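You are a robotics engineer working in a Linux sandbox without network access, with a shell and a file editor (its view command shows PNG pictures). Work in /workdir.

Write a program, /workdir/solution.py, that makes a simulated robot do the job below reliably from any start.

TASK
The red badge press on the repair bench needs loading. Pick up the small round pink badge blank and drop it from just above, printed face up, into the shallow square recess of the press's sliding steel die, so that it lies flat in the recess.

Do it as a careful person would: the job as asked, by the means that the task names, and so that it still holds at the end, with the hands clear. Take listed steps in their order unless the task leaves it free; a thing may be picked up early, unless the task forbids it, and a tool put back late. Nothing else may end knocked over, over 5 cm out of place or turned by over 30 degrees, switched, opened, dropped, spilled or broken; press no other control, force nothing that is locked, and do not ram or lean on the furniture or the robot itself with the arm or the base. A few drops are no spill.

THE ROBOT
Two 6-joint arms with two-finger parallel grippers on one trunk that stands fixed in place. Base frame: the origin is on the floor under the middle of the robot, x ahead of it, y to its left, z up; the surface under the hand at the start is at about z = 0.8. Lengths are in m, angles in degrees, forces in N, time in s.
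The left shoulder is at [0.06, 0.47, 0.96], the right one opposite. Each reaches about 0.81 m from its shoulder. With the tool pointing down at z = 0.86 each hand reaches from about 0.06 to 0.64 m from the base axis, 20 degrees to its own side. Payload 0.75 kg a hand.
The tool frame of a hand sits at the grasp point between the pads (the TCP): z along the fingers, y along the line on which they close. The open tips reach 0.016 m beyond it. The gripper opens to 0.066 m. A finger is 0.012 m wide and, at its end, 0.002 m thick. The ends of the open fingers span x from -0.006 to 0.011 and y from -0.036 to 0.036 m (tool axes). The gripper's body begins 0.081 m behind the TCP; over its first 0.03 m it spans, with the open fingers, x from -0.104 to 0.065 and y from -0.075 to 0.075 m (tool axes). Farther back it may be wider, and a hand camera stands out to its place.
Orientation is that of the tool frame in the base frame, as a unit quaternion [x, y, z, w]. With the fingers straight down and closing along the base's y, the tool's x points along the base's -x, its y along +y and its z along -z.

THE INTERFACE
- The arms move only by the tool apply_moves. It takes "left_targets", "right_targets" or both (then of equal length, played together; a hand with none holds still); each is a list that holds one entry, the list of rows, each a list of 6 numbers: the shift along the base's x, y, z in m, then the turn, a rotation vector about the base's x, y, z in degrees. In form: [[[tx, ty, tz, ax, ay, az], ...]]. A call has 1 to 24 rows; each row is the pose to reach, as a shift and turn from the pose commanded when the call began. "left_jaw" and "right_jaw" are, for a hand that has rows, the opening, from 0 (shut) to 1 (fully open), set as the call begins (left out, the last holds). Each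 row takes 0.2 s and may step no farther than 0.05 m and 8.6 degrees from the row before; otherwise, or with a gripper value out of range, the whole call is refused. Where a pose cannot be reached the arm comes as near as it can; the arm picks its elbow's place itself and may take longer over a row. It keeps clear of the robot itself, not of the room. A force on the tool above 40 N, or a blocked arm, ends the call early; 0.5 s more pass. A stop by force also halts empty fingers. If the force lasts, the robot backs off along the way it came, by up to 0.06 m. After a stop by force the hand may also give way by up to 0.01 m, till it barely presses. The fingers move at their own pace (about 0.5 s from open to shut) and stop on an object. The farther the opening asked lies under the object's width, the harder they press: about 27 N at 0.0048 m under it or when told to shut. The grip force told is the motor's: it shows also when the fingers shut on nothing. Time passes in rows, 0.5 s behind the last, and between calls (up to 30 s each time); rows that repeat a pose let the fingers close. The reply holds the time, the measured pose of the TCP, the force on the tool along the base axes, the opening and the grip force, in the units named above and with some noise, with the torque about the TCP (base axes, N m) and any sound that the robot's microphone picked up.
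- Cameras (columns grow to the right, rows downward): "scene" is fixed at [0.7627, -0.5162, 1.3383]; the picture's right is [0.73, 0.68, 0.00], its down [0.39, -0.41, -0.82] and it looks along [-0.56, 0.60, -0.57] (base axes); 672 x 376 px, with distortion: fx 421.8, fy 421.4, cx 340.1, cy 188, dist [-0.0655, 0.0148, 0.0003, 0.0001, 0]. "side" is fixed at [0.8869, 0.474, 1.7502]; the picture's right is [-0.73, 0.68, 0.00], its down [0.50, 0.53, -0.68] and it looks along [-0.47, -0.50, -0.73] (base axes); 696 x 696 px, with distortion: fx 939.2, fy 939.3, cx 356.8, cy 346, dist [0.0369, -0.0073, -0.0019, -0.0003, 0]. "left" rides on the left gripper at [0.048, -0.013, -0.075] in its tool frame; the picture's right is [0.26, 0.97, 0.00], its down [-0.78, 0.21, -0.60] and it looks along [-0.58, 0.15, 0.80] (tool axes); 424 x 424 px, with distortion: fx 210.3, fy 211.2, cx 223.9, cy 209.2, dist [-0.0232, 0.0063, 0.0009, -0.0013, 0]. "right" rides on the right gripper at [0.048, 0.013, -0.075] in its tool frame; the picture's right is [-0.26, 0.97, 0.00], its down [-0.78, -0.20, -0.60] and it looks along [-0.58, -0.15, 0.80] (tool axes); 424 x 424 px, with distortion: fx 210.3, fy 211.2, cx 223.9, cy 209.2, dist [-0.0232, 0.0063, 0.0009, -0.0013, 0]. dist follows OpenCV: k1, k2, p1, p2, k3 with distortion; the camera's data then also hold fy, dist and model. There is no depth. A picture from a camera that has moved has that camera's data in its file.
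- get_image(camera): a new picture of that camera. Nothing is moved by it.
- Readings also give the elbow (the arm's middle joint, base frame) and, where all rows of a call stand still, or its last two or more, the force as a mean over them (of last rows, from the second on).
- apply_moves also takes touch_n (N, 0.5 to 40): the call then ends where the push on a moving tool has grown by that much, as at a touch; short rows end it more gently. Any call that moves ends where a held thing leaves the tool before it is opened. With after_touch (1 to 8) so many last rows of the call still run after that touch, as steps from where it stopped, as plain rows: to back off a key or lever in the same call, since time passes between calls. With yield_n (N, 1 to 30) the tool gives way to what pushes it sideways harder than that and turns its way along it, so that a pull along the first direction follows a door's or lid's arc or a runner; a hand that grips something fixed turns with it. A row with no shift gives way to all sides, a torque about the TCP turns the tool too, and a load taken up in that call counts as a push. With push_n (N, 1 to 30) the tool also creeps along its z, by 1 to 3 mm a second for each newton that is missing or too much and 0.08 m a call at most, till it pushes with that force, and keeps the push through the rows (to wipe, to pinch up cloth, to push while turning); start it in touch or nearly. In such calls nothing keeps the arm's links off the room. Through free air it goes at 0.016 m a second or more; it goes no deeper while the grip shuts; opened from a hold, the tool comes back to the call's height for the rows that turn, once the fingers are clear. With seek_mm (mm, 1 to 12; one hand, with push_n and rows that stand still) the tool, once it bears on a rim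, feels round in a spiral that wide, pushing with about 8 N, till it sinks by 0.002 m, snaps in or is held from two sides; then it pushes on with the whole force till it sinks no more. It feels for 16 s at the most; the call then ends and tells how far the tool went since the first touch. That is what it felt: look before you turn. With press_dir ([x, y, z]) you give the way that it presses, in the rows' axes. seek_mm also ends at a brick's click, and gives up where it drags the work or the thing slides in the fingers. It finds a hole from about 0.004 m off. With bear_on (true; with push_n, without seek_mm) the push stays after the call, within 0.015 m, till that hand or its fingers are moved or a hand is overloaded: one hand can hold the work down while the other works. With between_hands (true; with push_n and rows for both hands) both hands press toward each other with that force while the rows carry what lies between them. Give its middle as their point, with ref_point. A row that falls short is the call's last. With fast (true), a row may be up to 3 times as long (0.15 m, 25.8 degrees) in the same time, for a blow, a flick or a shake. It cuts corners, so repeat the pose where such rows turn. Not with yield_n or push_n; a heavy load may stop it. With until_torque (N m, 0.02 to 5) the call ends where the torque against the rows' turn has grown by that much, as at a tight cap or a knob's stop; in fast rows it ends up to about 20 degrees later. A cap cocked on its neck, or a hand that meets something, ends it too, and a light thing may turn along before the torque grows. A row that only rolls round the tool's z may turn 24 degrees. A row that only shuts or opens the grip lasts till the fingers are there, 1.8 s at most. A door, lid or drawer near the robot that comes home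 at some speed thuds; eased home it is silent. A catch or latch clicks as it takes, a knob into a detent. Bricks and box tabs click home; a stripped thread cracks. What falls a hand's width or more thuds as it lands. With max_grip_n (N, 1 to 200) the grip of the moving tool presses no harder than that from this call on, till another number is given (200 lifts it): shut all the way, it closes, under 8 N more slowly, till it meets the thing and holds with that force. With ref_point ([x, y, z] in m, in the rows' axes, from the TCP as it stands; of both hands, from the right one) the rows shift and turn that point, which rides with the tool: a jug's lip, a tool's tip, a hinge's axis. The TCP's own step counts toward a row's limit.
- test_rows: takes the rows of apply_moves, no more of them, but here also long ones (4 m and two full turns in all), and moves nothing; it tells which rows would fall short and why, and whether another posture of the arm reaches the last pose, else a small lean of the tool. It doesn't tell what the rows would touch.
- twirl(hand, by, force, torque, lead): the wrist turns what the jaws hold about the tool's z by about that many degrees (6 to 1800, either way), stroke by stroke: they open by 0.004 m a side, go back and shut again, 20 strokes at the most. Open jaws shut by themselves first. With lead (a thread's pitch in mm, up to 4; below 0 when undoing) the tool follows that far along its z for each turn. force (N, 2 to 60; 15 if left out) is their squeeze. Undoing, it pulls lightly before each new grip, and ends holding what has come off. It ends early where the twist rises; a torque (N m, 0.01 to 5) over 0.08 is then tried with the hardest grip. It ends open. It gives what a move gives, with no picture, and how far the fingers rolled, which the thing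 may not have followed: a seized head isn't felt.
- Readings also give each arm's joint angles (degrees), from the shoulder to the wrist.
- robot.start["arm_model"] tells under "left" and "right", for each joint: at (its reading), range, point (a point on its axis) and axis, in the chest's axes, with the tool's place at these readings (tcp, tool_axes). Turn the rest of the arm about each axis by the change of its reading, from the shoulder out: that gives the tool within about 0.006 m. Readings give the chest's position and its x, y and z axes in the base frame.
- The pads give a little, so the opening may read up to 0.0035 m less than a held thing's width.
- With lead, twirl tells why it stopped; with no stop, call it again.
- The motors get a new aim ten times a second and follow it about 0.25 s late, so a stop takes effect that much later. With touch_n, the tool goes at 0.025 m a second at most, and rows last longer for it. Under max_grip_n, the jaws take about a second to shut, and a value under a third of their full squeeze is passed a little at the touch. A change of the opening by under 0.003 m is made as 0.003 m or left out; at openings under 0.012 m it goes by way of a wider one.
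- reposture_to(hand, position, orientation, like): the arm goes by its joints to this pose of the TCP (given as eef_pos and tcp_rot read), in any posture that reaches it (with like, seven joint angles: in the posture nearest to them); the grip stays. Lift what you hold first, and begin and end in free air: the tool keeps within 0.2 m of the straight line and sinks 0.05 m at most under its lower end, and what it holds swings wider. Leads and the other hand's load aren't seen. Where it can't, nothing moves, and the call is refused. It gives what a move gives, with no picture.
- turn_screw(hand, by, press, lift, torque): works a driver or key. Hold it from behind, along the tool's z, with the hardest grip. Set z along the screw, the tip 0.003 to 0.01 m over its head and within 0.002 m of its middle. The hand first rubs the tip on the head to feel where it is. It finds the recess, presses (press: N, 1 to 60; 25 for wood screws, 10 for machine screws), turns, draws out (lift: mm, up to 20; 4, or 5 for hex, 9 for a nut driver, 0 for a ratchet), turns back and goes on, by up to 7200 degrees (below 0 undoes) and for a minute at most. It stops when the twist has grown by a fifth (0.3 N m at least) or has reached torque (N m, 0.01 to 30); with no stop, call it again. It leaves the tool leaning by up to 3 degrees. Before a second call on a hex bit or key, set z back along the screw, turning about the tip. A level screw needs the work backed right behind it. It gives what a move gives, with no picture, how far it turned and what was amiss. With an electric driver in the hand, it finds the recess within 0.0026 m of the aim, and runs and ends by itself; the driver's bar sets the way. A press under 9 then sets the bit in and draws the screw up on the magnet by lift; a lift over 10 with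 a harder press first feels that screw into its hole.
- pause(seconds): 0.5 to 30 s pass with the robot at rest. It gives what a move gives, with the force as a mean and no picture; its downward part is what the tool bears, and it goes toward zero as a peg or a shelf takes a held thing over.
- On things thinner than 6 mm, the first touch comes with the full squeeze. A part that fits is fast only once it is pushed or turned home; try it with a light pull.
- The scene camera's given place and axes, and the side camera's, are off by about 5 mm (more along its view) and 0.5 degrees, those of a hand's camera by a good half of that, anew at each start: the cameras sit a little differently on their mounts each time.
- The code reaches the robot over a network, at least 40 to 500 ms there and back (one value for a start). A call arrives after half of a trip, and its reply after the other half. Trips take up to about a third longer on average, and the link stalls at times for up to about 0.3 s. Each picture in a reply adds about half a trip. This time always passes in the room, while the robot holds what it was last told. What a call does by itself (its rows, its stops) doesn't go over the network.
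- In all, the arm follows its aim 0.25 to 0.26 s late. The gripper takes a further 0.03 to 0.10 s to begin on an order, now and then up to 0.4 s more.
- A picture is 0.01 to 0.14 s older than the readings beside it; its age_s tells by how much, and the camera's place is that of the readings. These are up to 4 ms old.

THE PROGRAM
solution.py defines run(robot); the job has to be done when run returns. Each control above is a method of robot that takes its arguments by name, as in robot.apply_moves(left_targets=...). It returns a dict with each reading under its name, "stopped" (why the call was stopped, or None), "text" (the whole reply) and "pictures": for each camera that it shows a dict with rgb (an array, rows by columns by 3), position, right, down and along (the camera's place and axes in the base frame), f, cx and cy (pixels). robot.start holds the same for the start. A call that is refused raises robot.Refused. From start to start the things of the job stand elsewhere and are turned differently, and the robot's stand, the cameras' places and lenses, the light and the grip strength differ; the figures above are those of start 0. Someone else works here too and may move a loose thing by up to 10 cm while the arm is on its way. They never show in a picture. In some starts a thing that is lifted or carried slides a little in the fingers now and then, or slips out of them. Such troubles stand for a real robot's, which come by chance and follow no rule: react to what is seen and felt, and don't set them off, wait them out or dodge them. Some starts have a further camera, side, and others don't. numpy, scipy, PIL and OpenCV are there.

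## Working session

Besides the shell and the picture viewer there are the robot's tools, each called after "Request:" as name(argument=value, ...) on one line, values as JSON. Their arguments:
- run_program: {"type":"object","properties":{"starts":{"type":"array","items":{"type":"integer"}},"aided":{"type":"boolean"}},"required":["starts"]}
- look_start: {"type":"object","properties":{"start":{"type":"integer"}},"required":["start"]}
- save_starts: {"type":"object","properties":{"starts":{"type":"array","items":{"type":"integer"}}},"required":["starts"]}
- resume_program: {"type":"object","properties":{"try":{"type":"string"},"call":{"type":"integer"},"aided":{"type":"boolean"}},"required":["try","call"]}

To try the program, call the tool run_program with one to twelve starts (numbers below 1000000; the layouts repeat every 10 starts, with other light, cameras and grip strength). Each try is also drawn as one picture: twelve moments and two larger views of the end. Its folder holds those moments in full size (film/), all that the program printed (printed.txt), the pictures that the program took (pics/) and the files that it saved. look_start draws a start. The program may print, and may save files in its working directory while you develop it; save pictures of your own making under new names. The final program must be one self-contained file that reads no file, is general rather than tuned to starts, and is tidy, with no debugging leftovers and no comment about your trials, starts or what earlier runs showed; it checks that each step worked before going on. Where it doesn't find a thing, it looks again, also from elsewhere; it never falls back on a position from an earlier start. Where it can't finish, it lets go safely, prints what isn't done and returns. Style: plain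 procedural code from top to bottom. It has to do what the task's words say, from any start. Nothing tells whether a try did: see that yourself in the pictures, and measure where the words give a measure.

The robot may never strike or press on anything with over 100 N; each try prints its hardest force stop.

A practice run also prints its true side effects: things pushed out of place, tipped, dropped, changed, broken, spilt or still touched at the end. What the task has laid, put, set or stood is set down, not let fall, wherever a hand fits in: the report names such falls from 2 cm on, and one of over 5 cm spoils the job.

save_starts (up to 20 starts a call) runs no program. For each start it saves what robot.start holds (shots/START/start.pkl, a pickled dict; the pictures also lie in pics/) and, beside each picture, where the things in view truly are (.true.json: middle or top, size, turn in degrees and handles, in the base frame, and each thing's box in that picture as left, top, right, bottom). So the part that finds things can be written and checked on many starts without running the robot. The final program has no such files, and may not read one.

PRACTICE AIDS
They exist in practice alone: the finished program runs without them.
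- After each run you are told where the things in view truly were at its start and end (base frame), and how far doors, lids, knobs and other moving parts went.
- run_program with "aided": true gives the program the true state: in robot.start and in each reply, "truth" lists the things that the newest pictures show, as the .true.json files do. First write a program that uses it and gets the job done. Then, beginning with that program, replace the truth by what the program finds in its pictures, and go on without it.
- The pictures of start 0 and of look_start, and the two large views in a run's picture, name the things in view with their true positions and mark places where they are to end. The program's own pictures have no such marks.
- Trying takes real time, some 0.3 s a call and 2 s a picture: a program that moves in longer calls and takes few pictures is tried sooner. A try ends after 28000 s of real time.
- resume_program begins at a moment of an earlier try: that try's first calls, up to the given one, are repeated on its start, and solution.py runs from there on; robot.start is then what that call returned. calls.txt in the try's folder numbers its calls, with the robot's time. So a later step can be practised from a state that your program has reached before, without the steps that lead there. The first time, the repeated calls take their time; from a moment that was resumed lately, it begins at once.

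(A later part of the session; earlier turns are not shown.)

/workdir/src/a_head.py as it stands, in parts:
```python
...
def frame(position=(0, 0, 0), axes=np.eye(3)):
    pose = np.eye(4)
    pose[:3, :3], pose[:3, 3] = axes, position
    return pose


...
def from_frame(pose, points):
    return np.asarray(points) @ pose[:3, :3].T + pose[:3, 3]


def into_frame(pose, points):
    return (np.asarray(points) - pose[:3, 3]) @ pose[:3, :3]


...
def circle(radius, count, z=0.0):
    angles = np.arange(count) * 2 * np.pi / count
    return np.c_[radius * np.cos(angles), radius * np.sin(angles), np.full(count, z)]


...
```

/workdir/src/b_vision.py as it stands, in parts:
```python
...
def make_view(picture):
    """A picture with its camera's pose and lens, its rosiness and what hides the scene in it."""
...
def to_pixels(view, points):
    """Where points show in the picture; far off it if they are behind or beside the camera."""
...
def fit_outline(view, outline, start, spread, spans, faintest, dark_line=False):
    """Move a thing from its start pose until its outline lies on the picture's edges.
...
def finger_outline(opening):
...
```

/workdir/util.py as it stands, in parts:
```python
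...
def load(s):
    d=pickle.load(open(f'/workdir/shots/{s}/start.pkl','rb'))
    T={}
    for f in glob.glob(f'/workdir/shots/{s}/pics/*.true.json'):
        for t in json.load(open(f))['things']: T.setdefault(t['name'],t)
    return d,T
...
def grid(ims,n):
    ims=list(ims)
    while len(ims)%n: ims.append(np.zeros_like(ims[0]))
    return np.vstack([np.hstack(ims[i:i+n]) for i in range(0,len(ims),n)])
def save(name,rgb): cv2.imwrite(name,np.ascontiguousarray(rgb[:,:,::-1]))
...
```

```bash
cd /workdir && cat src/b_vision.py && cat util.py && cat t_vis.py
```

```text
# ---------------------------------------------------------------- pictures

def make_view(picture):
    """A picture with its camera's pose and lens, its rosiness and what hides the scene in it."""
    rgb = picture["rgb"].astype(np.float32)
    logs = np.log(cv2.GaussianBlur(rgb, (0, 0), 0.8) + 4)
    axes = np.array([picture["right"], picture["down"], picture["along"]]).T
    return {
        "rgb": rgb,
        # About 0 for wood and steel, 0.3 for the blank and 0.8 for the press's paint.
        "rosy": (logs[..., 0] - 1.6 * logs[..., 1] + 0.6 * logs[..., 2]) * (logs[..., 0] > np.log(45)),
        "hidden": np.zeros(rgb.shape[:2], np.uint8),
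        "pose": frame(picture["position"], Rotation.from_matrix(axes).as_matrix()),
        "lens": np.array([[picture["f"], 0, picture["cx"]],
                          [0, picture.get("fy", picture["f"]), picture["cy"]], [0, 0, 1]]),
        "dist": np.array(picture.get("dist", np.zeros(5)), float)}


def to_pixels(view, points):
    """Where points show in the picture; far off it if they are behind or beside the camera."""
    q = into_frame(view["pose"], points)
    depth = np.maximum(q[..., 2], 1e-3)
    x, y = np.clip(q[..., 0] / depth, -1.8, 1.8), np.clip(q[..., 1] / depth, -1.8, 1.8)
    k1, k2, p1, p2, k3 = view["dist"]
    r2 = x * x + y * y
    gain = 1 + r2 * (k1 + r2 * (k2 + r2 * k3))
    bent = np.stack([x * gain + 2 * p1 * x * y + p2 * (r2 + 2 * x * x),
                     y * gain + p1 * (r2 + 2 * y * y) + 2 * p2 * x * y], -1)
    return bent * np.diag(view["lens"])[:2] + view["lens"][:2, 2]


def to_plane(view, pixels, z):
    """Where the rays through these pixels meet the level plane at height z."""
    flat = cv2.undistortPoints(np.asarray(pixels, float).reshape(-1, 1, 2), view["lens"], view["dist"])
    rays = np.c_[flat.reshape(-1, 2), np.ones(len(flat))] @ view["pose"][:3, :3].T
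    eye = view["pose"][:3, 3]
    return eye + rays * (z - eye[2]) / np.minimum(rays[:, 2:], -1e-3)


def values_at(image, pixels, outside):
    u, v = np.rint(pixels[..., 0]).astype(int), np.rint(pixels[..., 1]).astype(int)
    height, width = image.shape[:2]
    inside = (u >= 0) & (u < width) & (v >= 0) & (v < height)
    return np.where(inside, image[v * inside, u * inside], outside)


def hide(view, polygon):
    corners = [np.rint(polygon).astype(np.int32)]
    cv2.fillPoly(view["hidden"], corners, 1)
    cv2.polylines(view["hidden"], corners, True, 1, 7)


def find_edges(view, points, tangents, mixes, span, dark_line):
    """Look for an edge within span pixels across each point of an outline.

    An edge is a rise in the point's mix of R, G and B toward the right of the
    tangent, or a dark line.  Gives the places found, the directions searched
    and each edge's strength, which is 0 where none was seen.
    """
    centres = to_pixels(view, points)
    along = to_pixels(view, points + 1e-4 * tangents) - centres
    along /= np.linalg.norm(along, axis=1, keepdims=True) + 1e-12
    across = np.c_[-along[:, 1], along[:, 0]]
    steps, beside = np.arange(-span - 3, span + 3.01, 0.25), np.arange(-2.0, 2.1)
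    grid = (centres[:, None, None] + steps[:, None, None] * across[:, None, None]
            + beside[:, None] * along[:, None, None]).reshape(len(points), -1, 2)
    colours = cv2.remap(view["rgb"], grid.astype(np.float32), None, cv2.INTER_CUBIC)
    profile = np.einsum("nsbc,nc->ns", colours.reshape(len(points), -1, len(beside), 3), mixes) / len(beside)
    order = 2 if dark_line else 1
    response = gaussian_filter1d(profile, 3.6, axis=1, order=order, mode="nearest") * 4 ** order
    before, peak, after = response[:, :-2], response[:, 1:-1], response[:, 2:]
    is_peak = (peak >= before) & (peak > after) & (abs(steps[1:-1]) <= span)
    strength = np.maximum(peak, 0) * is_peak
    best = np.arange(len(points)), np.argmax(strength * np.exp(-0.5 * (steps[1:-1] / span) ** 2), axis=1)
    bend = np.minimum(before[best] - 2 * peak[best] + after[best], -1e-9)
    offsets = steps[1:-1][best[1]] + 0.125 * np.clip((before[best] - after[best]) / bend, -1, 1)
    found = centres + offsets[:, None] * across
    return found, across, strength[best] * (values_at(view["hidden"], found, 1) == 0)


def fit_outline(view, outline, start, spread, spans, faintest, dark_line=False):
    """Move a thing from its start pose until its outline lies on the picture's edges.

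    outline(eye) gives points, tangents and colour mixes in the thing's frame.
    spread is the doubt in the start: shifts in m, then turns in degrees.
    Gives the pose, and for each point whether it was in sight and whether it fits.
    """
    def posed(change):
        change = change * spread
        return start @ frame(change[:3], turn(change[3:]))

    change = np.zeros(6)
    for span in spans:
        pose = posed(change)
        points, tangents, mixes = outline(into_frame(pose, view["pose"][:3, 3]))
        found, across, strength = find_edges(view, from_frame(pose, points), tangents @ pose[:3, :3].T,
                                             mixes, span, dark_line)
        seen = strength > faintest
        noise = max(0.3, span / 6)

        def misses(trial):
            return ((to_pixels(view, from_frame(posed(trial), points)) - found) * across).sum(1)

        slopes = np.array([misses(change + 0.01 * step) - misses(change) for step in np.eye(6)]).T / 0.01
        for widening in (3, 2, 1, 1, 1, 1):
            miss = misses(change)
            weights = seen / ((widening * noise) ** 2 + miss ** 2)
            change = change - np.linalg.solve(slopes.T * weights @ slopes + np.eye(6),
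                                              slopes.T * weights @ miss + change)
    pose = posed(change)
    in_sight = values_at(view["hidden"], to_pixels(view, from_frame(pose, points)), 1) == 0
    return pose, in_sight, seen & (abs(misses(change)) < 0.7)


# ---------------------------------------------------------------- the fingers

def finger_edges(side, opening, rise):
    """Points on a finger's near outer edge and on its far inner edge, so far above the tip."""
    rise = np.asarray(rise, float)
    near = np.c_[TIP_NEAR_X + 0.208 * rise, side * (opening / 2 + 0.0026 + 0.407 * rise), TIP_Z - rise]
    far = np.c_[TIP_FAR_X - 0.354 * rise, side * (opening / 2 + 0.095 * rise), TIP_Z - rise]
    return near, far


def finger_outline(opening):
    points, tangents = [], []
    for side in (-1, 1):
        near, far = finger_edges(side, opening, np.arange(0.003, 0.028, 0.002))
        tip = lattice(np.linspace(TIP_FAR_X, TIP_NEAR_X, 7)[2:5], side * opening / 2, TIP_Z)
        for edge in (near[::-1], tip[::-1], far):
            points.append(edge)
            tangents.append(np.tile(side * (edge[-1] - edge[0]), (len(edge), 1)))
    points = np.vstack(points)
    return points, np.vstack(tangents), np.tile([1.0, 0, 0], (len(points), 1))


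def hide_fingers(view, tool, opening):
    for side in (-1, 1):
        near, far = (to_pixels(view, from_frame(tool, edge)) for edge in finger_edges(side, opening, [0, 0.03]))
        inner = to_pixels(view, from_frame(tool, [TIP_NEAR_X, side * opening / 2, TIP_Z]))
        hide(view, [near[0] + 20 * (near[1] - near[0]), near[0], inner, far[0], far[0] + 20 * (far[1] - far[0])])


# ---------------------------------------------------------------- the blank

def spot_blanks(view):
    """Pink patches that could be the blank, likeliest first, as (doubt, level pose of the face)."""
    pink = ((view["rosy"] > 0.14) & (view["rosy"] < 0.58) & (view["hidden"] == 0)).astype(np.uint8)
    pink = cv2.morphologyEx(pink, cv2.MORPH_OPEN, np.ones((3, 3)))
    pink = cv2.morphologyEx(pink, cv2.MORPH_CLOSE, np.ones((3, 3)))
    pink = cv2.morphologyEx(pink, cv2.MORPH_OPEN, cv2.getStructuringElement(cv2.MORPH_ELLIPSE, (7, 7)))
    eye, face_z = view["pose"][:3, 3], BENCH_Z + BLANK_THICKNESS
    spots = []
    for contour in cv2.findContours(pink, cv2.RETR_EXTERNAL, cv2.CHAIN_APPROX_NONE)[0]:
        rim = to_plane(view, contour, face_z)[:, :2].astype(np.float32) * 1000
        centre, radius = cv2.minEnclosingCircle(rim)
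        fill = cv2.contourArea(rim) / (np.pi * radius ** 2 + 1e-9)
        centre, size = np.r_[np.array(centre) / 1000, face_z], radius / 1000 / BLANK_RADIUS
        if not (0.6 < size < 1.9 and fill > 0.3 and 0.15 < centre[0] < 0.8 and abs(centre[1]) < 0.6):
            continue
        inside = np.zeros_like(pink)
        cv2.drawContours(inside, [contour], 0, 1, -1)
        red, green, blue = np.median(view["rgb"][inside > 0], axis=0) + 4
        doubt = 1 - fill + abs(np.log(size)) + 3 * max(0, np.log(green / blue) - 0.15) + (green < 55)
        if eye[2] - face_z < 0.17:
            centre = eye + (centre - eye) / size     # from close by, the size tells the distance
        spots.append((doubt, frame(centre)))
    return sorted(spots, key=lambda spot: spot[0])


def ring_outline(eye):
    points = circle(RING_RADIUS, 40)
    return points, np.cross(UP, points), np.tile([0.6, 0.3, 0.1], (len(points), 1))


def fit_blank(view, start, tilt_doubt=8.0):
    """The blank's pose from its printed ring in a hand's picture, or None if it isn't near the start."""
    spread = np.array([0.006, 0.006, 0.008, tilt_doubt, tilt_doubt, 0])
    pose, _, fits = fit_outline(view, ring_outline, start, spread, (5, 4, 3, 2, 2), 1.0, dark_line=True)
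    face = to_pixels(view, from_frame(pose, np.vstack([circle(0.0125, 20), circle(0.0175, 20)])))
    rosy = values_at(view["rosy"], face, 0)
    if fits.mean() < 0.62 or np.mean((rosy > 0.1) & (rosy < 0.65)) < 0.55:
        return None
    return frame(pose[:3, 3], level_axes(pose[:3, 2]))


def see_blank(view, expected=None):
    """The blank's pose in a hand's picture: where it is expected, or else anywhere; or None."""
    starts = [] if expected is None else [(expected, 8.0)]
    for _, spot in spot_blanks(view)[:3]:
        starts.append((spot, 8.0))
        starts += [(spot @ frame(axes=turn(tilt)), 12.0) for tilt in circle(25.0, 6)]
    for start, tilt_doubt in starts:
        pose = fit_blank(view, start, tilt_doubt)
        if pose is not None:
            return fit_blank(view, pose, tilt_doubt)
    return None


def hide_blank(view, blank):
    rims = np.vstack([circle(BLANK_RADIUS, 24), circle(BLANK_RADIUS, 24, -BLANK_THICKNESS)])
    hide(view, cv2.convexHull(to_pixels(view, from_frame(blank, rims)).astype(np.float32))[:, 0])


# ---------------------------------------------------------------- the press

def spot_press(views, middle, half_range, step, headings):
    """The level pose that best puts red on the base plate and none on the die or round the plate."""
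    long, short = np.linspace(-0.05, 0.2, 12), np.linspace(-0.06, 0.06, 6)
    plate = np.vstack([lattice([-0.066, -0.054, 0.066], long, PLATE_Z),
                       lattice([-0.02, 0, 0.02], [0.05, 0.07, 0.09], PLATE_Z)])
    die = lattice(np.linspace(-0.028, 0.028, 4), np.linspace(-0.028, 0.028, 4), 0)
    bench = np.vstack([lattice([-0.088, 0.088], long, -0.032), lattice(short, [-0.072, -0.085], -0.032)])
    points = np.vstack([plate, die, bench])
    weights = np.concatenate([np.full(len(part), share / len(part))
                              for part, share in ((plate, 0.5), (die, -0.25), (bench, -0.25))])
    shifts = np.arange(-half_range, half_range + 1e-9, step)
    places = lattice(middle[0] + shifts, middle[1] + shifts, BENCH_Z + DIE_HEIGHT)
    scores = np.zeros((len(headings), len(places)))
    for view in views:
        redness = np.clip((view["rosy"] - 0.16) / 0.1, -1, 1) * (view["rosy"] != 0) * (view["hidden"] == 0)
        for row, heading in enumerate(headings):
            pixels = to_pixels(view, places[:, None] + points @ turn([0, 0, heading]).T)
            scores[row] += values_at(redness, pixels, 0) @ weights
    row, column = np.unravel_index(np.argmax(scores), scores.shape)
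    return frame(places[column], turn([0, 0, headings[row]])), scores[row, column]


def press_outline(eye):
    """The press's straight edges as seen from the eye; the die's own edges come first."""
    green, steel, grey = [0, 1, 0], [1, -1, 0], [0.3, 0.5, 0.2]
    dark = [0, -1, 0]
    edges = [  # axis, side, place, top, foot, rounding, from, to, points, colour mix that rises outward
        (0, -1, -RECESS_HALF, 0, 0, 0, -0.017, 0.017, 12, grey),
        (1, -1, -RECESS_HALF, 0, 0, 0, -0.018, 0.016, 14, grey),
        (1, 1, RECESS_HALF, 0, 0, 0, -0.018, 0.016, 14, grey),
        (1, 1, DIE_HALF, 0, PLATE_Z, 0.0016, -0.027, 0.02, 12, steel),
        (1, -1, -DIE_HALF, 0, PLATE_Z, 0.0016, -0.028, -0.016, 4, dark),
        (0, 1, DIE_HALF, 0, PLATE_Z, 0.0016, -0.025, 0.025, 8, steel),
        (0, -1, -0.0437, RAIL_Z, RAIL_Z, 0, -0.045, 0.13, 24, dark),
        (0, 1, -0.0364, RAIL_Z, RAIL_Z, 0, -0.045, 0.13, 24, dark),
        (0, 1, 0.0437, RAIL_Z, RAIL_Z, 0, 0.05, 0.1, 6, dark),
        (0, -1, -0.075, PLATE_Z, -DIE_HEIGHT, 0.006, -0.05, 0.14, 24, green),
        (0, 1, 0.075, PLATE_Z, -DIE_HEIGHT, 0.006, -0.05, 0.08, 16, green),
        (1, -1, -0.0599, PLATE_Z, -DIE_HEIGHT, 0.006, -0.066, -0.025, 7, green)]
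    points, tangents, mixes = [], [], []
    for axis, side, place, top, foot, rounding, first, last, count, mix in edges:
        z = top - rounding if side * eye[axis] < side * place else foot + rounding
        sight = np.array([side * (eye[axis] - place) + rounding, eye[2] - z])
        sight /= np.linalg.norm(sight)
        edge = np.zeros((count, 3))
        edge[:, axis] = place + side * rounding * (sight[1] - 1)
        edge[:, 1 - axis] = np.linspace(first, last, count)
        edge[:, 2] = z - rounding * sight[0]
        points.append(edge)
        tangents.append(np.tile(np.cross(UP, side * np.eye(3)[axis]), (count, 1)))
        mixes.append(np.tile(mix, (count, 1)))
    return np.vstack(points), np.vstack(tangents), np.vstack(mixes).astype(float)


def fit_press(view, start, spans=(5, 3, 2, 2)):
    """The press's pose from its edges in a hand's picture, or None if they don't fit."""
    spread = np.array([0.005, 0.005, 0.005, 3, 3, 3])
    pose, in_sight, fits = fit_outline(view, press_outline, start, spread, spans, 1.5)
    tangents = press_outline(UP)[1]
    for direction in (0, 1):
        these = abs(tangents[:, direction]) > 0.5
        if fits[these].sum() < max(8, 0.5 * in_sight[these].sum()):
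            return None
    return pose


def see_press(view, expected):
    """The press's pose in a hand's picture, searched for round a rough guess; or None."""
    heading = turn_between(np.eye(4), expected)[2]
    rough = spot_press([view], expected[:3, 3], 0.039, 0.003, heading + np.arange(-12, 13, 3))[0]
    pose = fit_press(view, rough, (14, 10, 7, 5, 3, 2))
    return None if pose is None else fit_press(view, pose)


import pickle, json, glob, cv2, numpy as np
np.set_printoptions(precision=4,suppress=True,linewidth=160)
def load(s):
    d=pickle.load(open(f'/workdir/shots/{s}/start.pkl','rb'))
    T={}
    for f in glob.glob(f'/workdir/shots/{s}/pics/*.true.json'):
        for t in json.load(open(f))['things']: T.setdefault(t['name'],t)
    return d,T
def proj(p,P):
    P=np.atleast_2d(np.asarray(P,float))-np.asarray(p['position'])
    R=np.array([p['right'],p['down'],p['along']],float)
    q=P@R.T
    x,y=q[:,0]/q[:,2],q[:,1]/q[:,2]
    k1,k2,p1,p2,k3=p.get('dist',[0]*5)
    r2=x*x+y*y; g=1+k1*r2+k2*r2*r2+k3*r2**3
    xd=x*g+2*p1*x*y+p2*(r2+2*x*x); yd=y*g+p1*(r2+2*y*y)+2*p2*x*y
    return np.c_[p['f']*xd+p['cx'],p.get('fy',p['f'])*yd+p['cy']]
def crop(im,c,h,out):
    M=np.array([[out/(2*h),0,out/2-c[0]*out/(2*h)],[0,out/(2*h),out/2-c[1]*out/(2*h)]])
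    return cv2.warpAffine(im,M,(out,out),flags=cv2.INTER_CUBIC)
def grid(ims,n):
    ims=list(ims)
    while len(ims)%n: ims.append(np.zeros_like(ims[0]))
    return np.vstack([np.hstack(ims[i:i+n]) for i in range(0,len(ims),n)])
def save(name,rgb): cv2.imwrite(name,np.ascontiguousarray(rgb[:,:,::-1]))
def ortho(p,x0,x1,y0,y1,z,res):
    xs=np.arange(x1,x0,-res); ys=np.arange(y1,y0,-res)
    X,Y=np.meshgrid(xs,ys,indexing='ij')
    uv=proj(p,np.c_[X.ravel(),Y.ravel(),np.full(X.size,z)]).astype(np.float32).reshape(*X.shape,2)
    return cv2.remap(p['rgb'],uv[...,0],uv[...,1],cv2.INTER_CUBIC)
from scipy.spatial.transform import Rotation as Rot
JJ=[0,1,3,4,5,6]
def fk(m,q):
    R=np.eye(3); t=np.zeros(3); ax=[]; pt=[]
    for k,j in enumerate(JJ):
        a=np.array(m['axis'][j]); a=a/np.linalg.norm(a); p=np.array(m['point'][j])
        ax.append(R@a); pt.append(R@p+t)
        Q=Rot.from_rotvec(a*np.radians(q[k]-m['at'][j])).as_matrix()
        t=R@(p-Q@p)+t; R=R@Q
    P=R@np.array(m['tcp'])+t
    T=Rot.from_matrix(R@np.array(m['tool_axes']).T)
    J=np.array([np.r_[np.cross(a,P-p),a] for a,p in zip(ax,pt)]).T*np.pi/180
    return P+[0,0,0.96],T,J
def ik(m,P,R,q=None):
    q=np.array([m['at'][j] for j in JJ]) if q is None else np.array(q,float)
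    for i in range(50):
        p,T,J=fk(m,q); e=np.r_[P-p,(R*T.inv()).as_rotvec()]
        d=np.linalg.solve(J,e); q=q+d*min(1,15/max(1e-9,abs(d).max()))
        if abs(d).max()<1e-6: break
    return q
def plot(series,title='',w=230,h=230,line=False):
    im=np.full((h,w,3),255,np.uint8)
    if not isinstance(series,list): series=[series]
    X=np.concatenate([s[0] for s in series]);Y=np.concatenate([s[1] for s in series])
    x0,x1,y0,y1=X.min(),X.max()+1e-9,Y.min(),Y.max()+1e-9
    f=lambda x,y:(int(10+(x-x0)/(x1-x0)*(w-20)),int(h-22-(y-y0)/(y1-y0)*(h-44)))
    if x0<0<x1: cv2.line(im,f(0,y0),f(0,y1),(200,200,200))
    if y0<0<y1: cv2.line(im,f(x0,0),f(x1,0),(200,200,200))
    for s,c in zip(series,[(0,0,255),(255,0,0),(0,160,0),(0,0,0),(200,0,200),(0,180,180)]*4):
        P=[f(*p) for p in zip(*s)]
        for i,p in enumerate(P):
            cv2.circle(im,p,2,c,-1)
            if line and i: cv2.line(im,P[i-1],p,c)
    cv2.putText(im,'%s y %.2f..%.2f'%(title,y0,y1),(2,12),0,0.38,(0,0,0)); cv2.putText(im,'x %.2f..%.2f'%(x0,x1),(2,h-5),0,0.38,(0,0,0)); im[-1]=im[:,-1]=0
    return im
from util import *
import time
exec(open('src/a_head.py').read()+open('src/b_vision.py').read())
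bad=0
for s in range(40):
    d,T=load(s); b=np.array(T['badge blank']['centre']); c=np.array(T['badge press die cup']['top'])
    V={k:make_view(p) for k,p in d['pictures'].items()}
    o=''
    for h in ('left','right'): hide_fingers(V[h],frame(d[h+'_eef_pos'],Rot.from_quat(d[h+'_tcp_rot']).as_matrix()),0.066)
    for k,v in V.items():
        sp=spot_blanks(v); e=[np.linalg.norm(p[:2,3]-b[:2])*1000 for _,p in sp]
        good=[x[0] for x,y in zip(sp,e) if y<35]; oth=[x[0] for x,y in zip(sp,e) if y>=35]
        o+=' %s %s/%s'%(k[:2],'%.2f(%2.0f)'%(good[0],min(e)) if good else '   -    ','%.2f'%oth[0] if oth else '  - ')
    t=time.time()
    for vs in ([V['scene']],[V['scene'],V['left'],V['right']]):
        P,sc=spot_press(vs,(0.45,0.1),0.3,0.015,np.arange(-30,31,15)); P,sc=spot_press(vs,P[:3,3],0.024,0.004,turn_between(np.eye(4),P)[2]+np.arange(-12,13,4))
        o+=' | %3.0f %3.0f %3.0f s%.2f'%(*((P[:2,3]-c[:2])*1000),turn_between(np.eye(4),P)[2],sc)
    print('%2d'%s,o)
print(time.time()-t)
```

```bash
cd /workdir && cat exp/base.py && cat exp/e4.py && cat an5.py
```

```text
import numpy as np, pickle, time
from scipy.spatial.transform import Rotation as Rot
np.set_printoptions(precision=4,suppress=True,linewidth=160)
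LOG=[]; S={}
DOWN=np.diag([-1.,1,-1])
def note(tag,r):
    S['r']=r; LOG.append((tag,r))
    h=S.get('h','left')
    if h+'_tcp_rot' not in r: print(len(LOG)-1,tag); return r
    R=Rot.from_quat(r[h+'_tcp_rot'])
    if 0: print(len(LOG)-1,tag,'t=%.1f'%r['time'],'p',r[h+'_eef_pos'],'cmd-p',np.round((S[h][0]-r[h+'_eef_pos'])*1000,1),'rot',np.round((S[h][1]*R.inv()).as_rotvec(degrees=True),2),'F',r[h+'_force'],'w',r[h+'_gripper_width'],r[h+'_grip_force'],r['stopped'],list(r.get('pictures',{})))
    return r
def init(robot):
    for h in ('left','right'): S[h]=[np.array(robot.start[h+'_eef_pos']),Rot.from_quat(robot.start[h+'_tcp_rot'])]
    note('start',robot.start)
def ori(az,tilt=0): return Rot.from_euler('z',az,degrees=True)*Rot.from_euler('y',-tilt,degrees=True)*Rot.from_matrix(DOWN)
def go(robot,h,p=None,R=None,jaw=None,step=0.03,hold=0,tag='go',d=None,**kw):
    S['h']=h
    p0,R0=S[h]
    if d is not None: p=p0+np.array(d)
    p=p0 if p is None else np.array(p,float); R=R0 if R is None else R
    rv=(R*R0.inv()).as_rotvec(degrees=True)
    n=int(max(1,np.ceil(np.linalg.norm(p-p0)/step),np.ceil(np.linalg.norm(rv)/7)))
    rows=[list(np.r_[(p-p0)*k/n,rv*k/n]) for k in list(range(1,n+1))+[n]*hold]
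    a={h+'_targets':[rows]}
    if jaw is not None: a[h+'_jaw']=jaw
    r=robot.apply_moves(**a,**kw)
    S[h]=[p,R]
    return note(tag,r)
def pic(robot,c,tag='pic'): return note(tag,robot.get_image(camera=c))
def dump(): pickle.dump(LOG,open('log.pkl','wb'))
def truth(r,name): return [t for t in r['truth'] if t['name']==name]
JJ=[0,1,3,4,5,6]
def fk(m,q):
    R=np.eye(3); t=np.zeros(3); ax=[]; pt=[]
    for k,j in enumerate(JJ):
        a=np.array(m['axis'][j]); a=a/np.linalg.norm(a); p=np.array(m['point'][j])
        ax.append(R@a); pt.append(R@p+t)
        Q=Rot.from_rotvec(a*np.radians(q[k]-m['at'][j])).as_matrix()
        t=R@(p-Q@p)+t; R=R@Q
    P=R@np.array(m['tcp'])+t
    T=Rot.from_matrix(R@np.array(m['tool_axes']).T)
    J=np.array([np.r_[np.cross(a,P-p),a] for a,p in zip(ax,pt)]).T*np.pi/180
    return P+[0,0,0.96],T,J
def ik(m,P,R,q=None):
    q=np.array([m['at'][j] for j in JJ]) if q is None else np.array(q,float)
    for i in range(50):
        p,T,J=fk(m,q); e=np.r_[P-p,(R*T.inv()).as_rotvec()]
        d=np.linalg.solve(J,e); q=q+d*min(1,15/max(1e-9,abs(d).max()))
        if abs(d).max()<1e-6: break
    return q
def jrows(robot,h,dqs,tag,d=None):
    m=robot.start['arm_model'][h]; p0,R0=S[h]
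    p=p0 if d is None else p0+d
    q=ik(m,p,R0); rows=[]
    for dq in dqs:
        P,T,_=fk(m,q+dq); rows.append(list(np.r_[P-p0,(T*R0.inv()).as_rotvec(degrees=True)]))
    r=robot.apply_moves(**{h+'_targets':[rows]}); S[h]=[P,T]
    return note(tag,r)
def qmeas(m,r,h):
    q0=np.array(r[h+'_joint angles'])[JJ]; p,T,J=fk(m,q0)
    A=np.vstack([J[:3]/0.00006,J[3:]/0.0007,np.eye(6)/0.05]); b=np.r_[(r[h+'_eef_pos']-p)/0.00006,(Rot.from_quat(r[h+'_tcp_rot'])*T.inv()).as_rotvec()/0.0007,np.zeros(6)]
    return q0+np.linalg.lstsq(A,b,rcond=None)[0]
def send(robot,m,qs,tag):
    p0,R0=S['left']; rows=[]
    for q in qs:
        P,T,_=fk(m,q); rows.append(list(np.r_[P-p0,(T*R0.inv()).as_rotvec(degrees=True)]))
    r=robot.apply_moves(left_targets=[rows]); S['left']=[P,T]; S['r']=r; LOG.append((tag,r)); return r
def run(robot):
  try:
    init(robot)
    c=np.array(truth(robot.start,'badge press die cup')[0]['top'])
    go(robot,'right',[0.32,-0.3,0.93],ori(0))
    p=S['left'][0]
    go(robot,'left',[0.2,p[1],p[2]],ori(0))
    go(robot,'left',[0.24,c[1]-0.06,0.92])
    go(robot,'left',c+[0,0,0.055],jaw=0.6,hold=3)
    m=robot.start['arm_model']['left']
    q0=ik(m,*S['left']); B=np.array([1.5,-3.5,-2.5,2,2.5,2]); lag=np.zeros((2,6))
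    for s in (1,-1,1,-1):
        r=send(robot,m,[q0+s*B*a for a in (0,.4,.8,1,1,1,1)],'cal'); d=q0+s*B-qmeas(m,r,'left'); print('lag',s*np.sign(B),d)
        lag[(s*B>0)*1,range(6)]=d
    send(robot,m,[q0-B*.5,q0],'c')
    rng=np.random.default_rng(1); out=[]
    for mode in ('plain','joint','frozen','frozenrelax'):
        for k in range(7):
            P=c+[0,0,0.055]+rng.uniform(-1,1,3)*0.003; tr=[]; lg=lag.copy()
            r=send(robot,m,[ik(m,P,ori(0))+B*a+lag[(B<0)*1,range(6)] for a in (.4,.6,.3,0,0,0)],'reset')
            for it in range(9):
                e=P-r['left_eef_pos']; tr.append(e*1000)
                if it==8: break
                q=qmeas(m,r,'left'); J=fk(m,q)[2]; qa=ik(m,*S['left'])
                if mode=='plain':
                    r=send(robot,m,[ik(m,S['left'][0]+0.8*e,S['left'][1])]*2,mode); continue
                if mode=='joint': dq=np.linalg.solve(J,np.r_[e,0,0,0])
                else:
                    dq=np.zeros(6); dq[[0,2,4]]=np.linalg.solve(J[:3,[0,2,4]],e)
                act=np.linalg.norm(J[:3],axis=0)*abs(dq)>0.00025; s=(dq>0)*1
                aim=np.where(act,q+dq+lg[s,range(6)],q+lg.mean(0))
                r=send(robot,m,[aim]*3+([q+dq+lg.mean(0)] if mode=='frozenrelax' else []),mode)
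                q2=qmeas(m,r,'left'); lg[s,range(6)]+=0.5*act*(q+dq-q2)
                out.append((mode,q,dq,aim,q2))
            tr=np.array(tr); print(mode.ljust(12),' '.join('%4.1f/%4.1f'%(abs(t[:2]).max(),t[2]) for t in tr))
    pickle.dump(out,open('c.pkl','wb'))
    pass
  finally: dump()
from vis0 import *
names='dh dr rx0 rx1 rz ry0 ry1 bx by bz br cup tabx taby tabz'.split()
g0=np.array([0.034,0.002,0.037,0.045,-0.016,-0.05,0.15,0.075,-0.06,-0.023,0.003,0.0205,0.012,-0.065,-0.008])
G=np.array([0,1.,0]); RG=np.array([-1.,1,0]); LUM=np.array([.3,.5,.2])
def press(g,C):
    dh,dr,rx0,rx1,rz,ry0,ry1,bx,by,bz,br,cup,tabx,taby,tabz=g
    P=[];T=[];M=[];I=[]
    def edge(i,ax,s,a,zt,zb,r,lo,hi,n,mix):
        o=s*C[ax]-s*a; z=(zt-r) if o<0 else (zb+r); v=np.array([s*C[ax]-(s*a-r),C[2]-z]); d=np.linalg.norm(v); v/=d
        nn=np.array([v[1],-v[0]])*np.sqrt(1-(r/d)**2)+v*r/d
        p=np.zeros((n,3)); p[:,ax]=a-s*r+s*r*nn[0]; p[:,2]=z+r*nn[1]; p[:,1-ax]=np.linspace(lo,hi,n)
        out=np.zeros(3); out[ax]=s
        P.append(p); T.append(np.tile(np.cross([0,0,1],out),(n,1))); M.append(np.tile(mix,(n,1))); I.append([i]*n)
    edge(0,0,-1,-bx,bz,-0.04,br,-0.05,0.14,24,G); edge(1,0,1,bx,bz,-0.04,br,-0.05,0.08,14,G); edge(2,1,-1,by,bz,-0.04,br,-0.066,-0.025,8,G)
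    edge(3,0,-1,-rx1,rz,bz,0.0005,-0.045,0.13,26,-G); edge(4,0,1,-rx0,rz,bz,0.0005,-0.045,0.13,26,-G); edge(5,0,1,rx1,rz,bz,0.0005,0.05,0.1,8,-G)
    edge(6,1,-1,ry0,rz,bz,0.0005,-0.042,-0.040,2,-G); edge(7,1,1,ry1,rz,bz,0.0005,-0.042,-0.040,2,-G)
    edge(8,1,1,dh,0,bz,dr,-0.027,0.02,10,-RG); edge(9,1,-1,-dh,0,bz,dr,-0.028,-0.016,4,-G); edge(10,0,1,dh,0,bz,dr,-0.025,0.025,8,-RG)
    for i,(ax,s) in enumerate(((0,-1),(1,-1),(1,1))): edge(11+i,ax,s,s*cup,0,0,0,-0.017,0.017,10,LUM)
    edge(14,0,-1,-tabx,tabz,tabz-0.006,0.0005,-0.056,-0.046,3,np.array([1.,0,0]))
    return np.vstack(P),np.vstack(T),np.vstack(M),np.concatenate(I)
obs=[]
for D in ('runs/003_start7','runs/004_start0','runs/004_start4'):
    L=pickle.load(open(D+'/log.pkl','rb'))
    c=[t for t in L[0][1]['truth'] if t['name'].endswith('cup')][0]['top']; c=np.array([c[0],c[1],0.84])
    sel=[r for t,r in L if t=='pic'][:2]+[r for t,r in L if t=='view']+[r for t,r in L if t=='deg'][:1]
    for r in sel: obs.append((r['pictures']['left'],c,0.033 if '7' in D else 0.02))
def pose(o,x):
    p,c,w=o; R=np.array([p['right'],p['down'],p['along']]); R=Rot.from_matrix(R).as_matrix()@Rot.from_rotvec(-x[3:]).as_matrix()
    return R,p['position']-c+x[:3]
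def free(o,uv):
    m=(o[0]['rgb'].max(2)<75)&(o[0]['rgb'][...,0]<1.8*o[0]['rgb'][...,1].astype(float)); m[:150]=0
    m=cv2.dilate(cv2.morphologyEx(m.astype(np.uint8),cv2.MORPH_OPEN,np.ones((5,5))),np.ones((11,11)))
    u=np.clip(uv,0,423).astype(int); return m[u[:,1],u[:,0]]==0
X=np.zeros((len(obs),6)); g=g0.copy()
def meas(o,x,span):
    R,C=pose(o,x); P,T,M,I=press(g,C); m,n,B=measure(o[0],(P-C)@R.T,T@R.T,M,span); return m,n,B*free(o,m)
def err(o,x,g,ms):
    R,C=pose(o,x); P,T,M,I=press(g,C); return ((pix(o[0],(P-C)@R.T)-ms[0])*ms[1]).sum(1)*(ms[2]>2)
rob=lambda e,c:np.sign(e)*np.sqrt(np.log1p((e/c)**2))
for i,o in enumerate(obs):
    for span in (22,16,10,6,4,3):
        ms=meas(o,X[i],span); X[i]=least_squares(lambda x:np.r_[rob(err(o,x,g,ms),span/5),x/np.r_[[.005]*3,[.04]*3]],X[i],x_scale=np.r_[[.001]*3,[.01]*3]).x
from scipy.sparse import lil_matrix
for span in (4,3,2,2):
    MS=[meas(o,x,span) for o,x in zip(obs,X)]; n=len(g); N=len(MS[0][0])
    sd=np.full(n,0.003); sd[7]=1e-5
    f=lambda z:np.concatenate([rob(err(o,x,z[:n],ms),0.4) for o,x,ms in zip(obs,z[n:].reshape(-1,6),MS)]+[(z[:n]-g0)/sd])
    r=least_squares(f,np.r_[g,X.ravel()],x_scale=np.r_[[.001]*n,np.tile([.001]*3+[.01]*3,len(obs))],max_nfev=10)
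    g=r.x[:n]; X=r.x[n:].reshape(-1,6)
print(dict(zip(names,(g*1000).round(2).tolist())))
E=np.array([np.where(ms[2]>2,err(o,x,g,ms),np.nan) for o,x,ms in zip(obs,X,MS)]); I=press(g,np.ones(3))[3]; B=np.array([m[2] for m in MS])
for i in range(15): print(i,'bias %.2f mad %.2f seen %.2f strength %.0f'%(np.nanmedian(E[:,I==i]),np.nanmedian(abs(E[:,I==i])),np.isfinite(E[:,I==i]).mean(),np.median(B[:,I==i][B[:,I==i]>2])))
print(np.c_[X[:,:3]*1000,np.degrees(X[:,3:])].round(2))
ims=[]
for j in (1,2,4,6,8,17):
    o=obs[j]; im=cv2.resize(o[0]['rgb'][:290,60:400],None,fx=1.5,fy=1.5,interpolation=cv2.INTER_CUBIC); R,C=pose(o,X[j])
    for u,e in zip(pix(o[0],(press(g,C)[0]-C)@R.T),E[j]):
        if abs(u).max()<2000: cv2.circle(im,tuple(int(x) for x in (u-[60,0]+.5)*1.5),1,(0,255,0) if abs(e)<.6 else (0,0,255),-1)
    ims.append(im)
save('m_a.png',grid(ims,3))
```

```bash
cd /workdir && cat > t2.py <<'EOF'
from util import *
import time
exec(open('src/a_head.py').read()+open('src/b_vision.py').read())
def toolof(r,h): return frame(r[h+'_eef_pos'],Rot.from_quat(r[h+'_tcp_rot']).as_matrix())
def draw(view,pose,outline,fits=None,z=2):
    im=cv2.resize(view['rgb'].astype(np.uint8),None,fx=z,fy=z,interpolation=cv2.INTER_CUBIC)
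    P=outline(into_frame(pose,view['pose'][:3,3]))[0]
    for i,u in enumerate(to_pixels(view,from_frame(pose,P))):
        if abs(u).max()<2000: cv2.circle(im,tuple(int(x) for x in (u+.5)*z),1,(0,255,0) if fits is None or fits[i] else (0,0,255),-1)
    return im
if __name__=='__main__':
  ims=[]
  for s in range(40):
    d,T=load(s); o=''
    for h in ('left','right'):
        v=make_view(d['pictures'][h]); tool=toolof(d,h); w=d[h+'_gripper_width']
        mount=np.linalg.inv(tool)@v['pose']
        ol=lambda eye: finger_outline(w)
        t=time.time()
        pose,ins,fits=fit_outline(v,ol,tool,np.array([.004,.004,.004,0,0,0]),(16,12,8,5,3,2,2),8)
        o+=' %s %s fits %.2f  mount %s'%(h,(into_frame(tool,pose[:3,3])*1000).round(1),fits.mean(),(mount[:3,3]*1000).round(1))
        if s<3: ims.append(draw(v,pose,ol,fits,1))
    print(s,o)
  print(time.time()-t)
  save('m_a.png',grid(ims,3))
EOF
python t2.py
```

```text
0  left [-2.8  3.3  3.6] fits 0.83  mount [ 48.7 -12.  -74.6] right [ 0.4  2.1 -0.6] fits 0.69  mount [ 48.6  13.  -74.3]
1  left [ 2.3  0.9 -1.9] fits 0.84  mount [ 49.  -13.6 -74.8] right [ 2.4 -4.1  4.6] fits 1.00  mount [ 48.9  12.7 -74.5]
2  left [-2.6  1.5 -2. ] fits 0.88  mount [ 47.2 -13.  -74.5] right [-1.8  0.3 -0.2] fits 1.00  mount [ 47.9  12.9 -74.5]
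3  left [-0.1 -3.2 -1.3] fits 0.90  mount [ 47.4 -12.8 -74.5] right [-0.1  0.8  1.8] fits 0.93  mount [ 47.9  12.8 -74.8]
4  left [-3.1  2.3  1.4] fits 0.98  mount [ 47.6 -11.8 -74.7] right [-3.4  0.1  1.1] fits 0.90  mount [ 48.   13.2 -74.4]
5  left [ 4.6 -1.  -0.7] fits 0.83  mount [ 48.8 -13.3 -74.7] right [0.7 1.8 0.7] fits 1.00  mount [ 48.4  12.8 -74.5]
6  left [-2.5 -0.9  5.6] fits 1.00  mount [ 47.9 -14.4 -74.6] right [-5.8 -1.   4.5] fits 0.93  mount [ 48.4  12.5 -74.8]
7  left [ 1.  -2.6  2. ] fits 0.97  mount [ 48.2 -13.6 -74.6] right [ 0.6  0.3 -2.2] fits 0.97  mount [ 48.1  12.5 -75.1]
8  left [ 0.6 -1.1 -2.3] fits 0.93  mount [ 46.9 -12.9 -74.3] right [-2.6  1.5  0.1] fits 1.00  mount [ 48.1  13.  -74.4]
9  left [3.  2.6 1.7] fits 1.00  mount [ 48.9 -11.8 -74.7] right [-0.  -2.5 -0.7] fits 0.97  mount [ 48.2  12.8 -74.7]
10  left [ 1.6 -0.7 -0.3] fits 0.74  mount [ 46.9 -12.1 -74.5] right [-1.2  0.3  1.6] fits 1.00  mount [ 47.8  12.8 -74.6]
11  left [0.2 2.7 0.1] fits 0.88  mount [ 49.5 -12.5 -74.5] right [-2.1 -3.1  0.4] fits 0.98  mount [ 48.3  12.7 -74.7]
12  left [ 3.7 -0.2 -1.6] fits 0.84  mount [ 49.4 -13.4 -74.6] right [ 1.4 -0.6  1.1] fits 1.00  mount [ 48.5  12.6 -74.5]
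13  left [-1.3  2.3 -2.3] fits 0.93  mount [ 48.6 -13.8 -74.5] right [ 2.9 -1.2 -0.6] fits 0.81  mount [ 48.4  12.8 -74.6]
14  left [ 4.6 -0.8 -3. ] fits 0.95  mount [ 48.8 -12.  -74.6] right [ 2.3 -0.7  4.6] fits 1.00  mount [ 48.7  13.  -74.1]
15  left [-4.4  0.5  1.6] fits 0.98  mount [ 47.1 -13.7 -74.3] right [-1.1  2.1  0.2] fits 1.00  mount [ 47.9  13.  -74.8]
16  left [ 3.2 -1.2 -2. ] fits 0.64  mount [ 49.  -13.9 -74.7] right [ 0.8  1.1 -0.7] fits 0.91  mount [ 48.3  12.6 -74.6]
17  left [-0.6 -0.9  4.7] fits 0.91  mount [ 48.2 -11.6 -74.6] right [-1.3  0.1  4.1] fits 1.00  mount [ 48.1  13.  -74.6]
18  left [-2.8 -2.8  0.5] fits 0.88  mount [ 49.  -14.2 -74.4] right [-0.8 -4.   2. ] fits 1.00  mount [ 48.4  12.5 -74.6]
19  left [-0.6 -4.3  0.6] fits 0.91  mount [ 48.  -14.  -74.5] right [ 0.5 -0.  -1.3] fits 1.00  mount [ 47.9  12.5 -74.7]
20  left [-0.5 -3.2  1.9] fits 0.95  mount [ 48.2 -13.9 -74.6] right [-1.1 -1.9 -0.1] fits 0.98  mount [ 48.2  12.9 -74.8]
21  left [ 1.  -2.5 -3.1] fits 1.00  mount [ 47.1 -13.1 -74.2] right [ 0.7  1.  -1. ] fits 1.00  mount [ 48.2  12.7 -74.9]
22  left [2.2 1.  3. ] fits 0.64  mount [ 47.8 -12.4 -74.3] right [-4.1  0.3  1.1] fits 1.00  mount [ 47.9  12.8 -74.8]
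23  left [-2.3 -0.6  2.7] fits 0.91  mount [ 49.5 -11.8 -74.6] right [-2.   1.1 -1.8] fits 0.98  mount [ 48.3  12.9 -74.8]
24  left [ 3.4 -0.1  1.9] fits 0.98  mount [ 49.4 -11.8 -74.5] right [ 3.8 -3.3 -1.5] fits 0.76  mount [ 48.7  12.9 -74.7]
25  left [-2.3 -2.5  0.4] fits 0.78  mount [ 47.  -13.3 -74.7] right [ 2.8 -1.6 -2.1] fits 1.00  mount [ 47.9  12.5 -74.8]
26  left [-4.4 -2.8  2.2] fits 0.79  mount [ 47.4 -14.2 -74.5] right [-5.9  1.3  5.1] fits 1.00  mount [ 47.9  12.7 -74.9]
27  left [ 0.4 -0.1 -2. ] fits 0.93  mount [ 48.5 -14.2 -74.6] right [-0.2  0.9  3. ] fits 1.00  mount [ 48.6  12.7 -74.8]
28  left [ 1.3  0.1 -3. ] fits 0.97  mount [ 49.1 -13.  -74.8] right [-2.5 -1.   2.4] fits 0.98  mount [ 48.4  12.8 -74.6]
29  left [1.3 4.5 4.2] fits 0.91  mount [ 48.9 -11.6 -74.5] right [-2.4 -3.1 -3.5] fits 0.97  mount [ 48.8  12.7 -74.7]
30  left [-3.6 -2.2 -2. ] fits 0.97  mount [ 46.6 -13.5 -74.5] right [-0.1  1.5 -1.6] fits 0.93  mount [ 47.9  12.7 -74.5]
31  left [-3.1  1.3  2.8] fits 0.81  mount [ 49.3 -13.8 -74.5] right [-2.6 -3.   1.5] fits 1.00  mount [ 48.4  12.8 -74.5]
32  left [-0.7 -3.3  2. ] fits 0.95  mount [ 46.6 -13.3 -74.7] right [-0.7 -0.2  0.9] fits 1.00  mount [ 48.2  12.7 -74.6]
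33  left [ 5.  -2.2 -7.2] fits 0.90  mount [ 49.4 -11.7 -74.8] right [ 2.1 -1.1 -1.8] fits 0.93  mount [ 48.4  12.6 -75. ]
34  left [-5.5  0.9  4.6] fits 1.00  mount [ 47.  -12.5 -74.6] right [ 3.7 -0.5 -3. ] fits 1.00  mount [ 48.1  12.7 -74.7]
35  left [ 3.6  2.  -1.3] fits 0.79  mount [ 48.8 -11.7 -74.6] right [ 1.6  1.1 -3. ] fits 0.93  mount [ 48.3  13.  -74.7]
36  left [-0.3 -5.3 -0.9] fits 0.95  mount [ 47.3 -13.8 -74.4] right [-0.2  1.2  0.4] fits 1.00  mount [ 48.3  12.8 -74.7]
37  left [-3.8  3.4  4.5] fits 1.00  mount [ 47.2 -12.1 -74.5] right [ 1.6  3.1 -1.9] fits 0.72  mount [ 48.3  13.  -74.8]
38  left [-6.4 -1.8 -0.4] fits 0.88  mount [ 48.2 -14.  -74.7] right [-3.9 -1.5  7.6] fits 1.00  mount [ 47.8  12.6 -74.6]
39  left [-0.4  1.8  1.4] fits 1.00  mount [ 48.2 -11.7 -74.6] right [ 1.   3.  -5.2] fits 0.98  mount [ 48.3  13.1 -74.7]
0.020592451095581055
```

```bash
cd /workdir && cat > t3.py <<'EOF'
from t2 import *
for D in ('runs/004_start0','runs/004_start4'):
    L=pickle.load(open(D+'/log.pkl','rb')); last=None
    for i,(t,r) in enumerate(L):
        if 'left_eef_pos' in r: last=r
        for h,p in r.get('pictures',{}).items():
            if h in('left','right') and (i<30 or t=='view'):
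                v=make_view(p); M=np.linalg.inv(toolof(last,h))@v['pose']
                print(D[-6:],i,t,h,(M[:3,3]*1000).round(2),Rot.from_matrix(M[:3,:3]).as_rotvec(degrees=True).round(2),last[h+'_gripper_width'],p.get('age_s'))
print(L[0][1]['left_tcp_rot'],L[0][1]['left_eef_pos'],{k:v for k,v in L[0][1]['pictures']['left'].items() if k!='rgb'})
for s in range(8):
    d,T=load(s)
    for h in ('left','right'):
        v=make_view(d['pictures'][h]); M=np.linalg.inv(toolof(d,h))@v['pose']
        print(s,h,(M[:3,3]*1000).round(2),Rot.from_matrix(M[:3,:3]).as_rotvec(degrees=True).round(2))
EOF
python t3.py
```

```text
start0 0 start right [ 48.6   13.   -74.32] [-25.61 -33.48 100.81] 0.0659 0.089
start0 0 start left [ 48.65 -11.99 -74.61] [-31.16 -23.96  72.55] 0.0659 0.084
start0 3 fingerR right [ 48.45  12.69 -74.47] [-25.65 -33.41 100.93] 0.0659 0.082
start0 5 fingerR right [ 48.25  13.09 -74.53] [-25.51 -33.4  100.93] 0.04 0.079
start0 7 fingerR right [ 48.37  12.85 -74.75] [-25.62 -33.42 100.85] 0.02 0.099
start0 9 fingerR right [ 48.22  12.9  -74.67] [-25.59 -33.38 100.86] 0.0 0.085
start0 11 fingerR right [ 48.    12.84 -74.8 ] [-25.67 -33.34 100.94] 0.0656 0.082
start0 16 fingerL left [ 48.73 -12.01 -74.49] [-31.12 -24.02  72.59] 0.0659 0.081
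start0 18 fingerL left [ 48.85 -11.95 -74.77] [-31.17 -24.01  72.47] 0.04 0.078
start0 20 fingerL left [ 48.86 -11.9  -74.69] [-31.11 -23.96  72.46] 0.02 0.097
start0 22 fingerL left [ 48.6  -11.9  -74.89] [-31.11 -23.95  72.46] 0.0 0.094
start0 24 fingerL left [ 49.11 -11.89 -74.45] [-31.16 -24.05  72.45] 0.0659 0.101
start0 27 view left [ 49.19 -11.81 -74.43] [-31.22 -23.99  72.56] 0.04 0.082
start0 29 view left [ 48.54 -11.16 -74.29] [-31.03 -24.06  72.56] 0.04 0.078
start0 31 view left [ 48.86 -11.63 -74.55] [-31.17 -24.1   72.59] 0.04 0.097
start0 33 view left [ 48.25 -12.35 -74.81] [-30.94 -23.86  72.51] 0.04 0.092
start0 35 view left [ 48.78 -11.53 -74.44] [-31.05 -23.96  72.51] 0.04 0.098
start0 37 view left [ 48.87 -11.1  -74.58] [-31.02 -24.07  72.62] 0.04 0.083
start0 39 view left [ 48.85 -11.85 -74.28] [-31.16 -24.03  72.51] 0.04 0.088
start4 0 start right [ 48.    13.2  -74.43] [-25.61 -33.39 100.74] 0.066 0.039
start4 0 start left [ 47.62 -11.8  -74.71] [-31.18 -23.9   72.34] 0.066 0.028
start4 3 fingerR right [ 48.05  12.86 -74.54] [-25.61 -33.33 100.7 ] 0.066 0.033
start4 5 fingerR right [ 47.98  12.95 -74.7 ] [-25.54 -33.33 100.78] 0.04 0.024
start4 7 fingerR right [ 47.98  12.95 -74.7 ] [-25.53 -33.33 100.78] 0.02 0.048
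start4 9 fingerR right [ 48.08  12.85 -74.8 ] [-25.54 -33.34 100.78] 0.0 0.028
start4 11 fingerR right [ 48.08  12.85 -74.8 ] [-25.56 -33.34 100.78] 0.066 0.028
start4 16 fingerL left [ 47.07 -11.42 -74.74] [-31.05 -23.95  72.47] 0.066 0.023
start4 18 fingerL left [ 47.07 -11.42 -74.74] [-31.04 -23.96  72.46] 0.04 0.047
start4 20 fingerL left [ 47.07 -11.42 -74.74] [-31.04 -23.96  72.44] 0.02 0.048
start4 22 fingerL left [ 47.07 -11.42 -74.74] [-31.03 -23.95  72.42] 0.0 0.038
start4 24 fingerL left [ 47.33 -11.75 -74.47] [-31.09 -23.98  72.36] 0.066 0.028
start4 27 view left [ 46.95 -11.61 -74.87] [-31.15 -23.92  72.41] 0.04 0.021
start4 29 view left [ 47.49 -11.17 -74.42] [-31.13 -23.95  72.47] 0.04 0.035
start4 31 view left [ 47.1  -11.65 -74.14] [-31.26 -23.94  72.38] 0.04 0.026
start4 33 view left [ 47.08 -11.76 -74.91] [-31.09 -23.75  72.46] 0.04 0.051
start4 35 view left [ 47.16 -11.58 -74.65] [-31.   -23.93  72.34] 0.04 0.042
start4 37 view left [ 47.74 -10.92 -74.28] [-31.13 -23.98  72.41] 0.04 0.034
start4 39 view left [ 46.95 -11.67 -74.53] [-31.16 -23.88  72.43] 0.04 0.026
[0.001, 1.0, 0.004, -0.003] [0.305, 0.1807, 1.0217] {'position': array([0.2578, 0.1684, 1.0966]), 'right': array([-0.2559,  0.9667,  0.0099]), 'down': array([0.7796, 0.2003, 0.5934]), 'along': array([ 0.5716,  0.1596, -0.8049]), 'f': 210.3, 'cx': 223.9, 'cy': 209.2, 'fy': 211.2, 'dist': array([-0.0232,  0.0063,  0.0009, -0.0013,  0.    ]), 'model': 'radial', 'age_s': 0.028}
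0 left [ 48.65 -11.99 -74.61] [-31.16 -23.96  72.55]
0 right [ 48.6   13.   -74.32] [-25.61 -33.48 100.81]
1 left [ 48.97 -13.6  -74.84] [-31.11 -24.04  72.38]
1 right [ 48.87  12.7  -74.51] [-25.66 -33.45 100.79]
2 left [ 47.17 -13.01 -74.54] [-31.2  -23.95  72.55]
2 right [ 47.87  12.9  -74.52] [-25.65 -33.48 100.87]
3 left [ 47.45 -12.75 -74.55] [-31.13 -24.06  72.46]
3 right [ 47.95  12.8  -74.77] [-25.61 -33.26 100.85]
4 left [ 47.62 -11.8  -74.71] [-31.18 -23.9   72.34]
4 right [ 48.    13.2  -74.43] [-25.61 -33.39 100.74]
5 left [ 48.82 -13.34 -74.7 ] [-31.04 -23.9   72.43]
5 right [ 48.37  12.8  -74.52] [-25.6  -33.36 100.83]
6 left [ 47.95 -14.35 -74.6 ] [-31.24 -23.88  72.45]
6 right [ 48.42  12.55 -74.79] [-25.84 -33.42 100.78]
7 left [ 48.2  -13.6  -74.63] [-31.18 -24.    72.53]
7 right [ 48.1   12.5  -75.07] [-25.63 -33.31 100.83]
```

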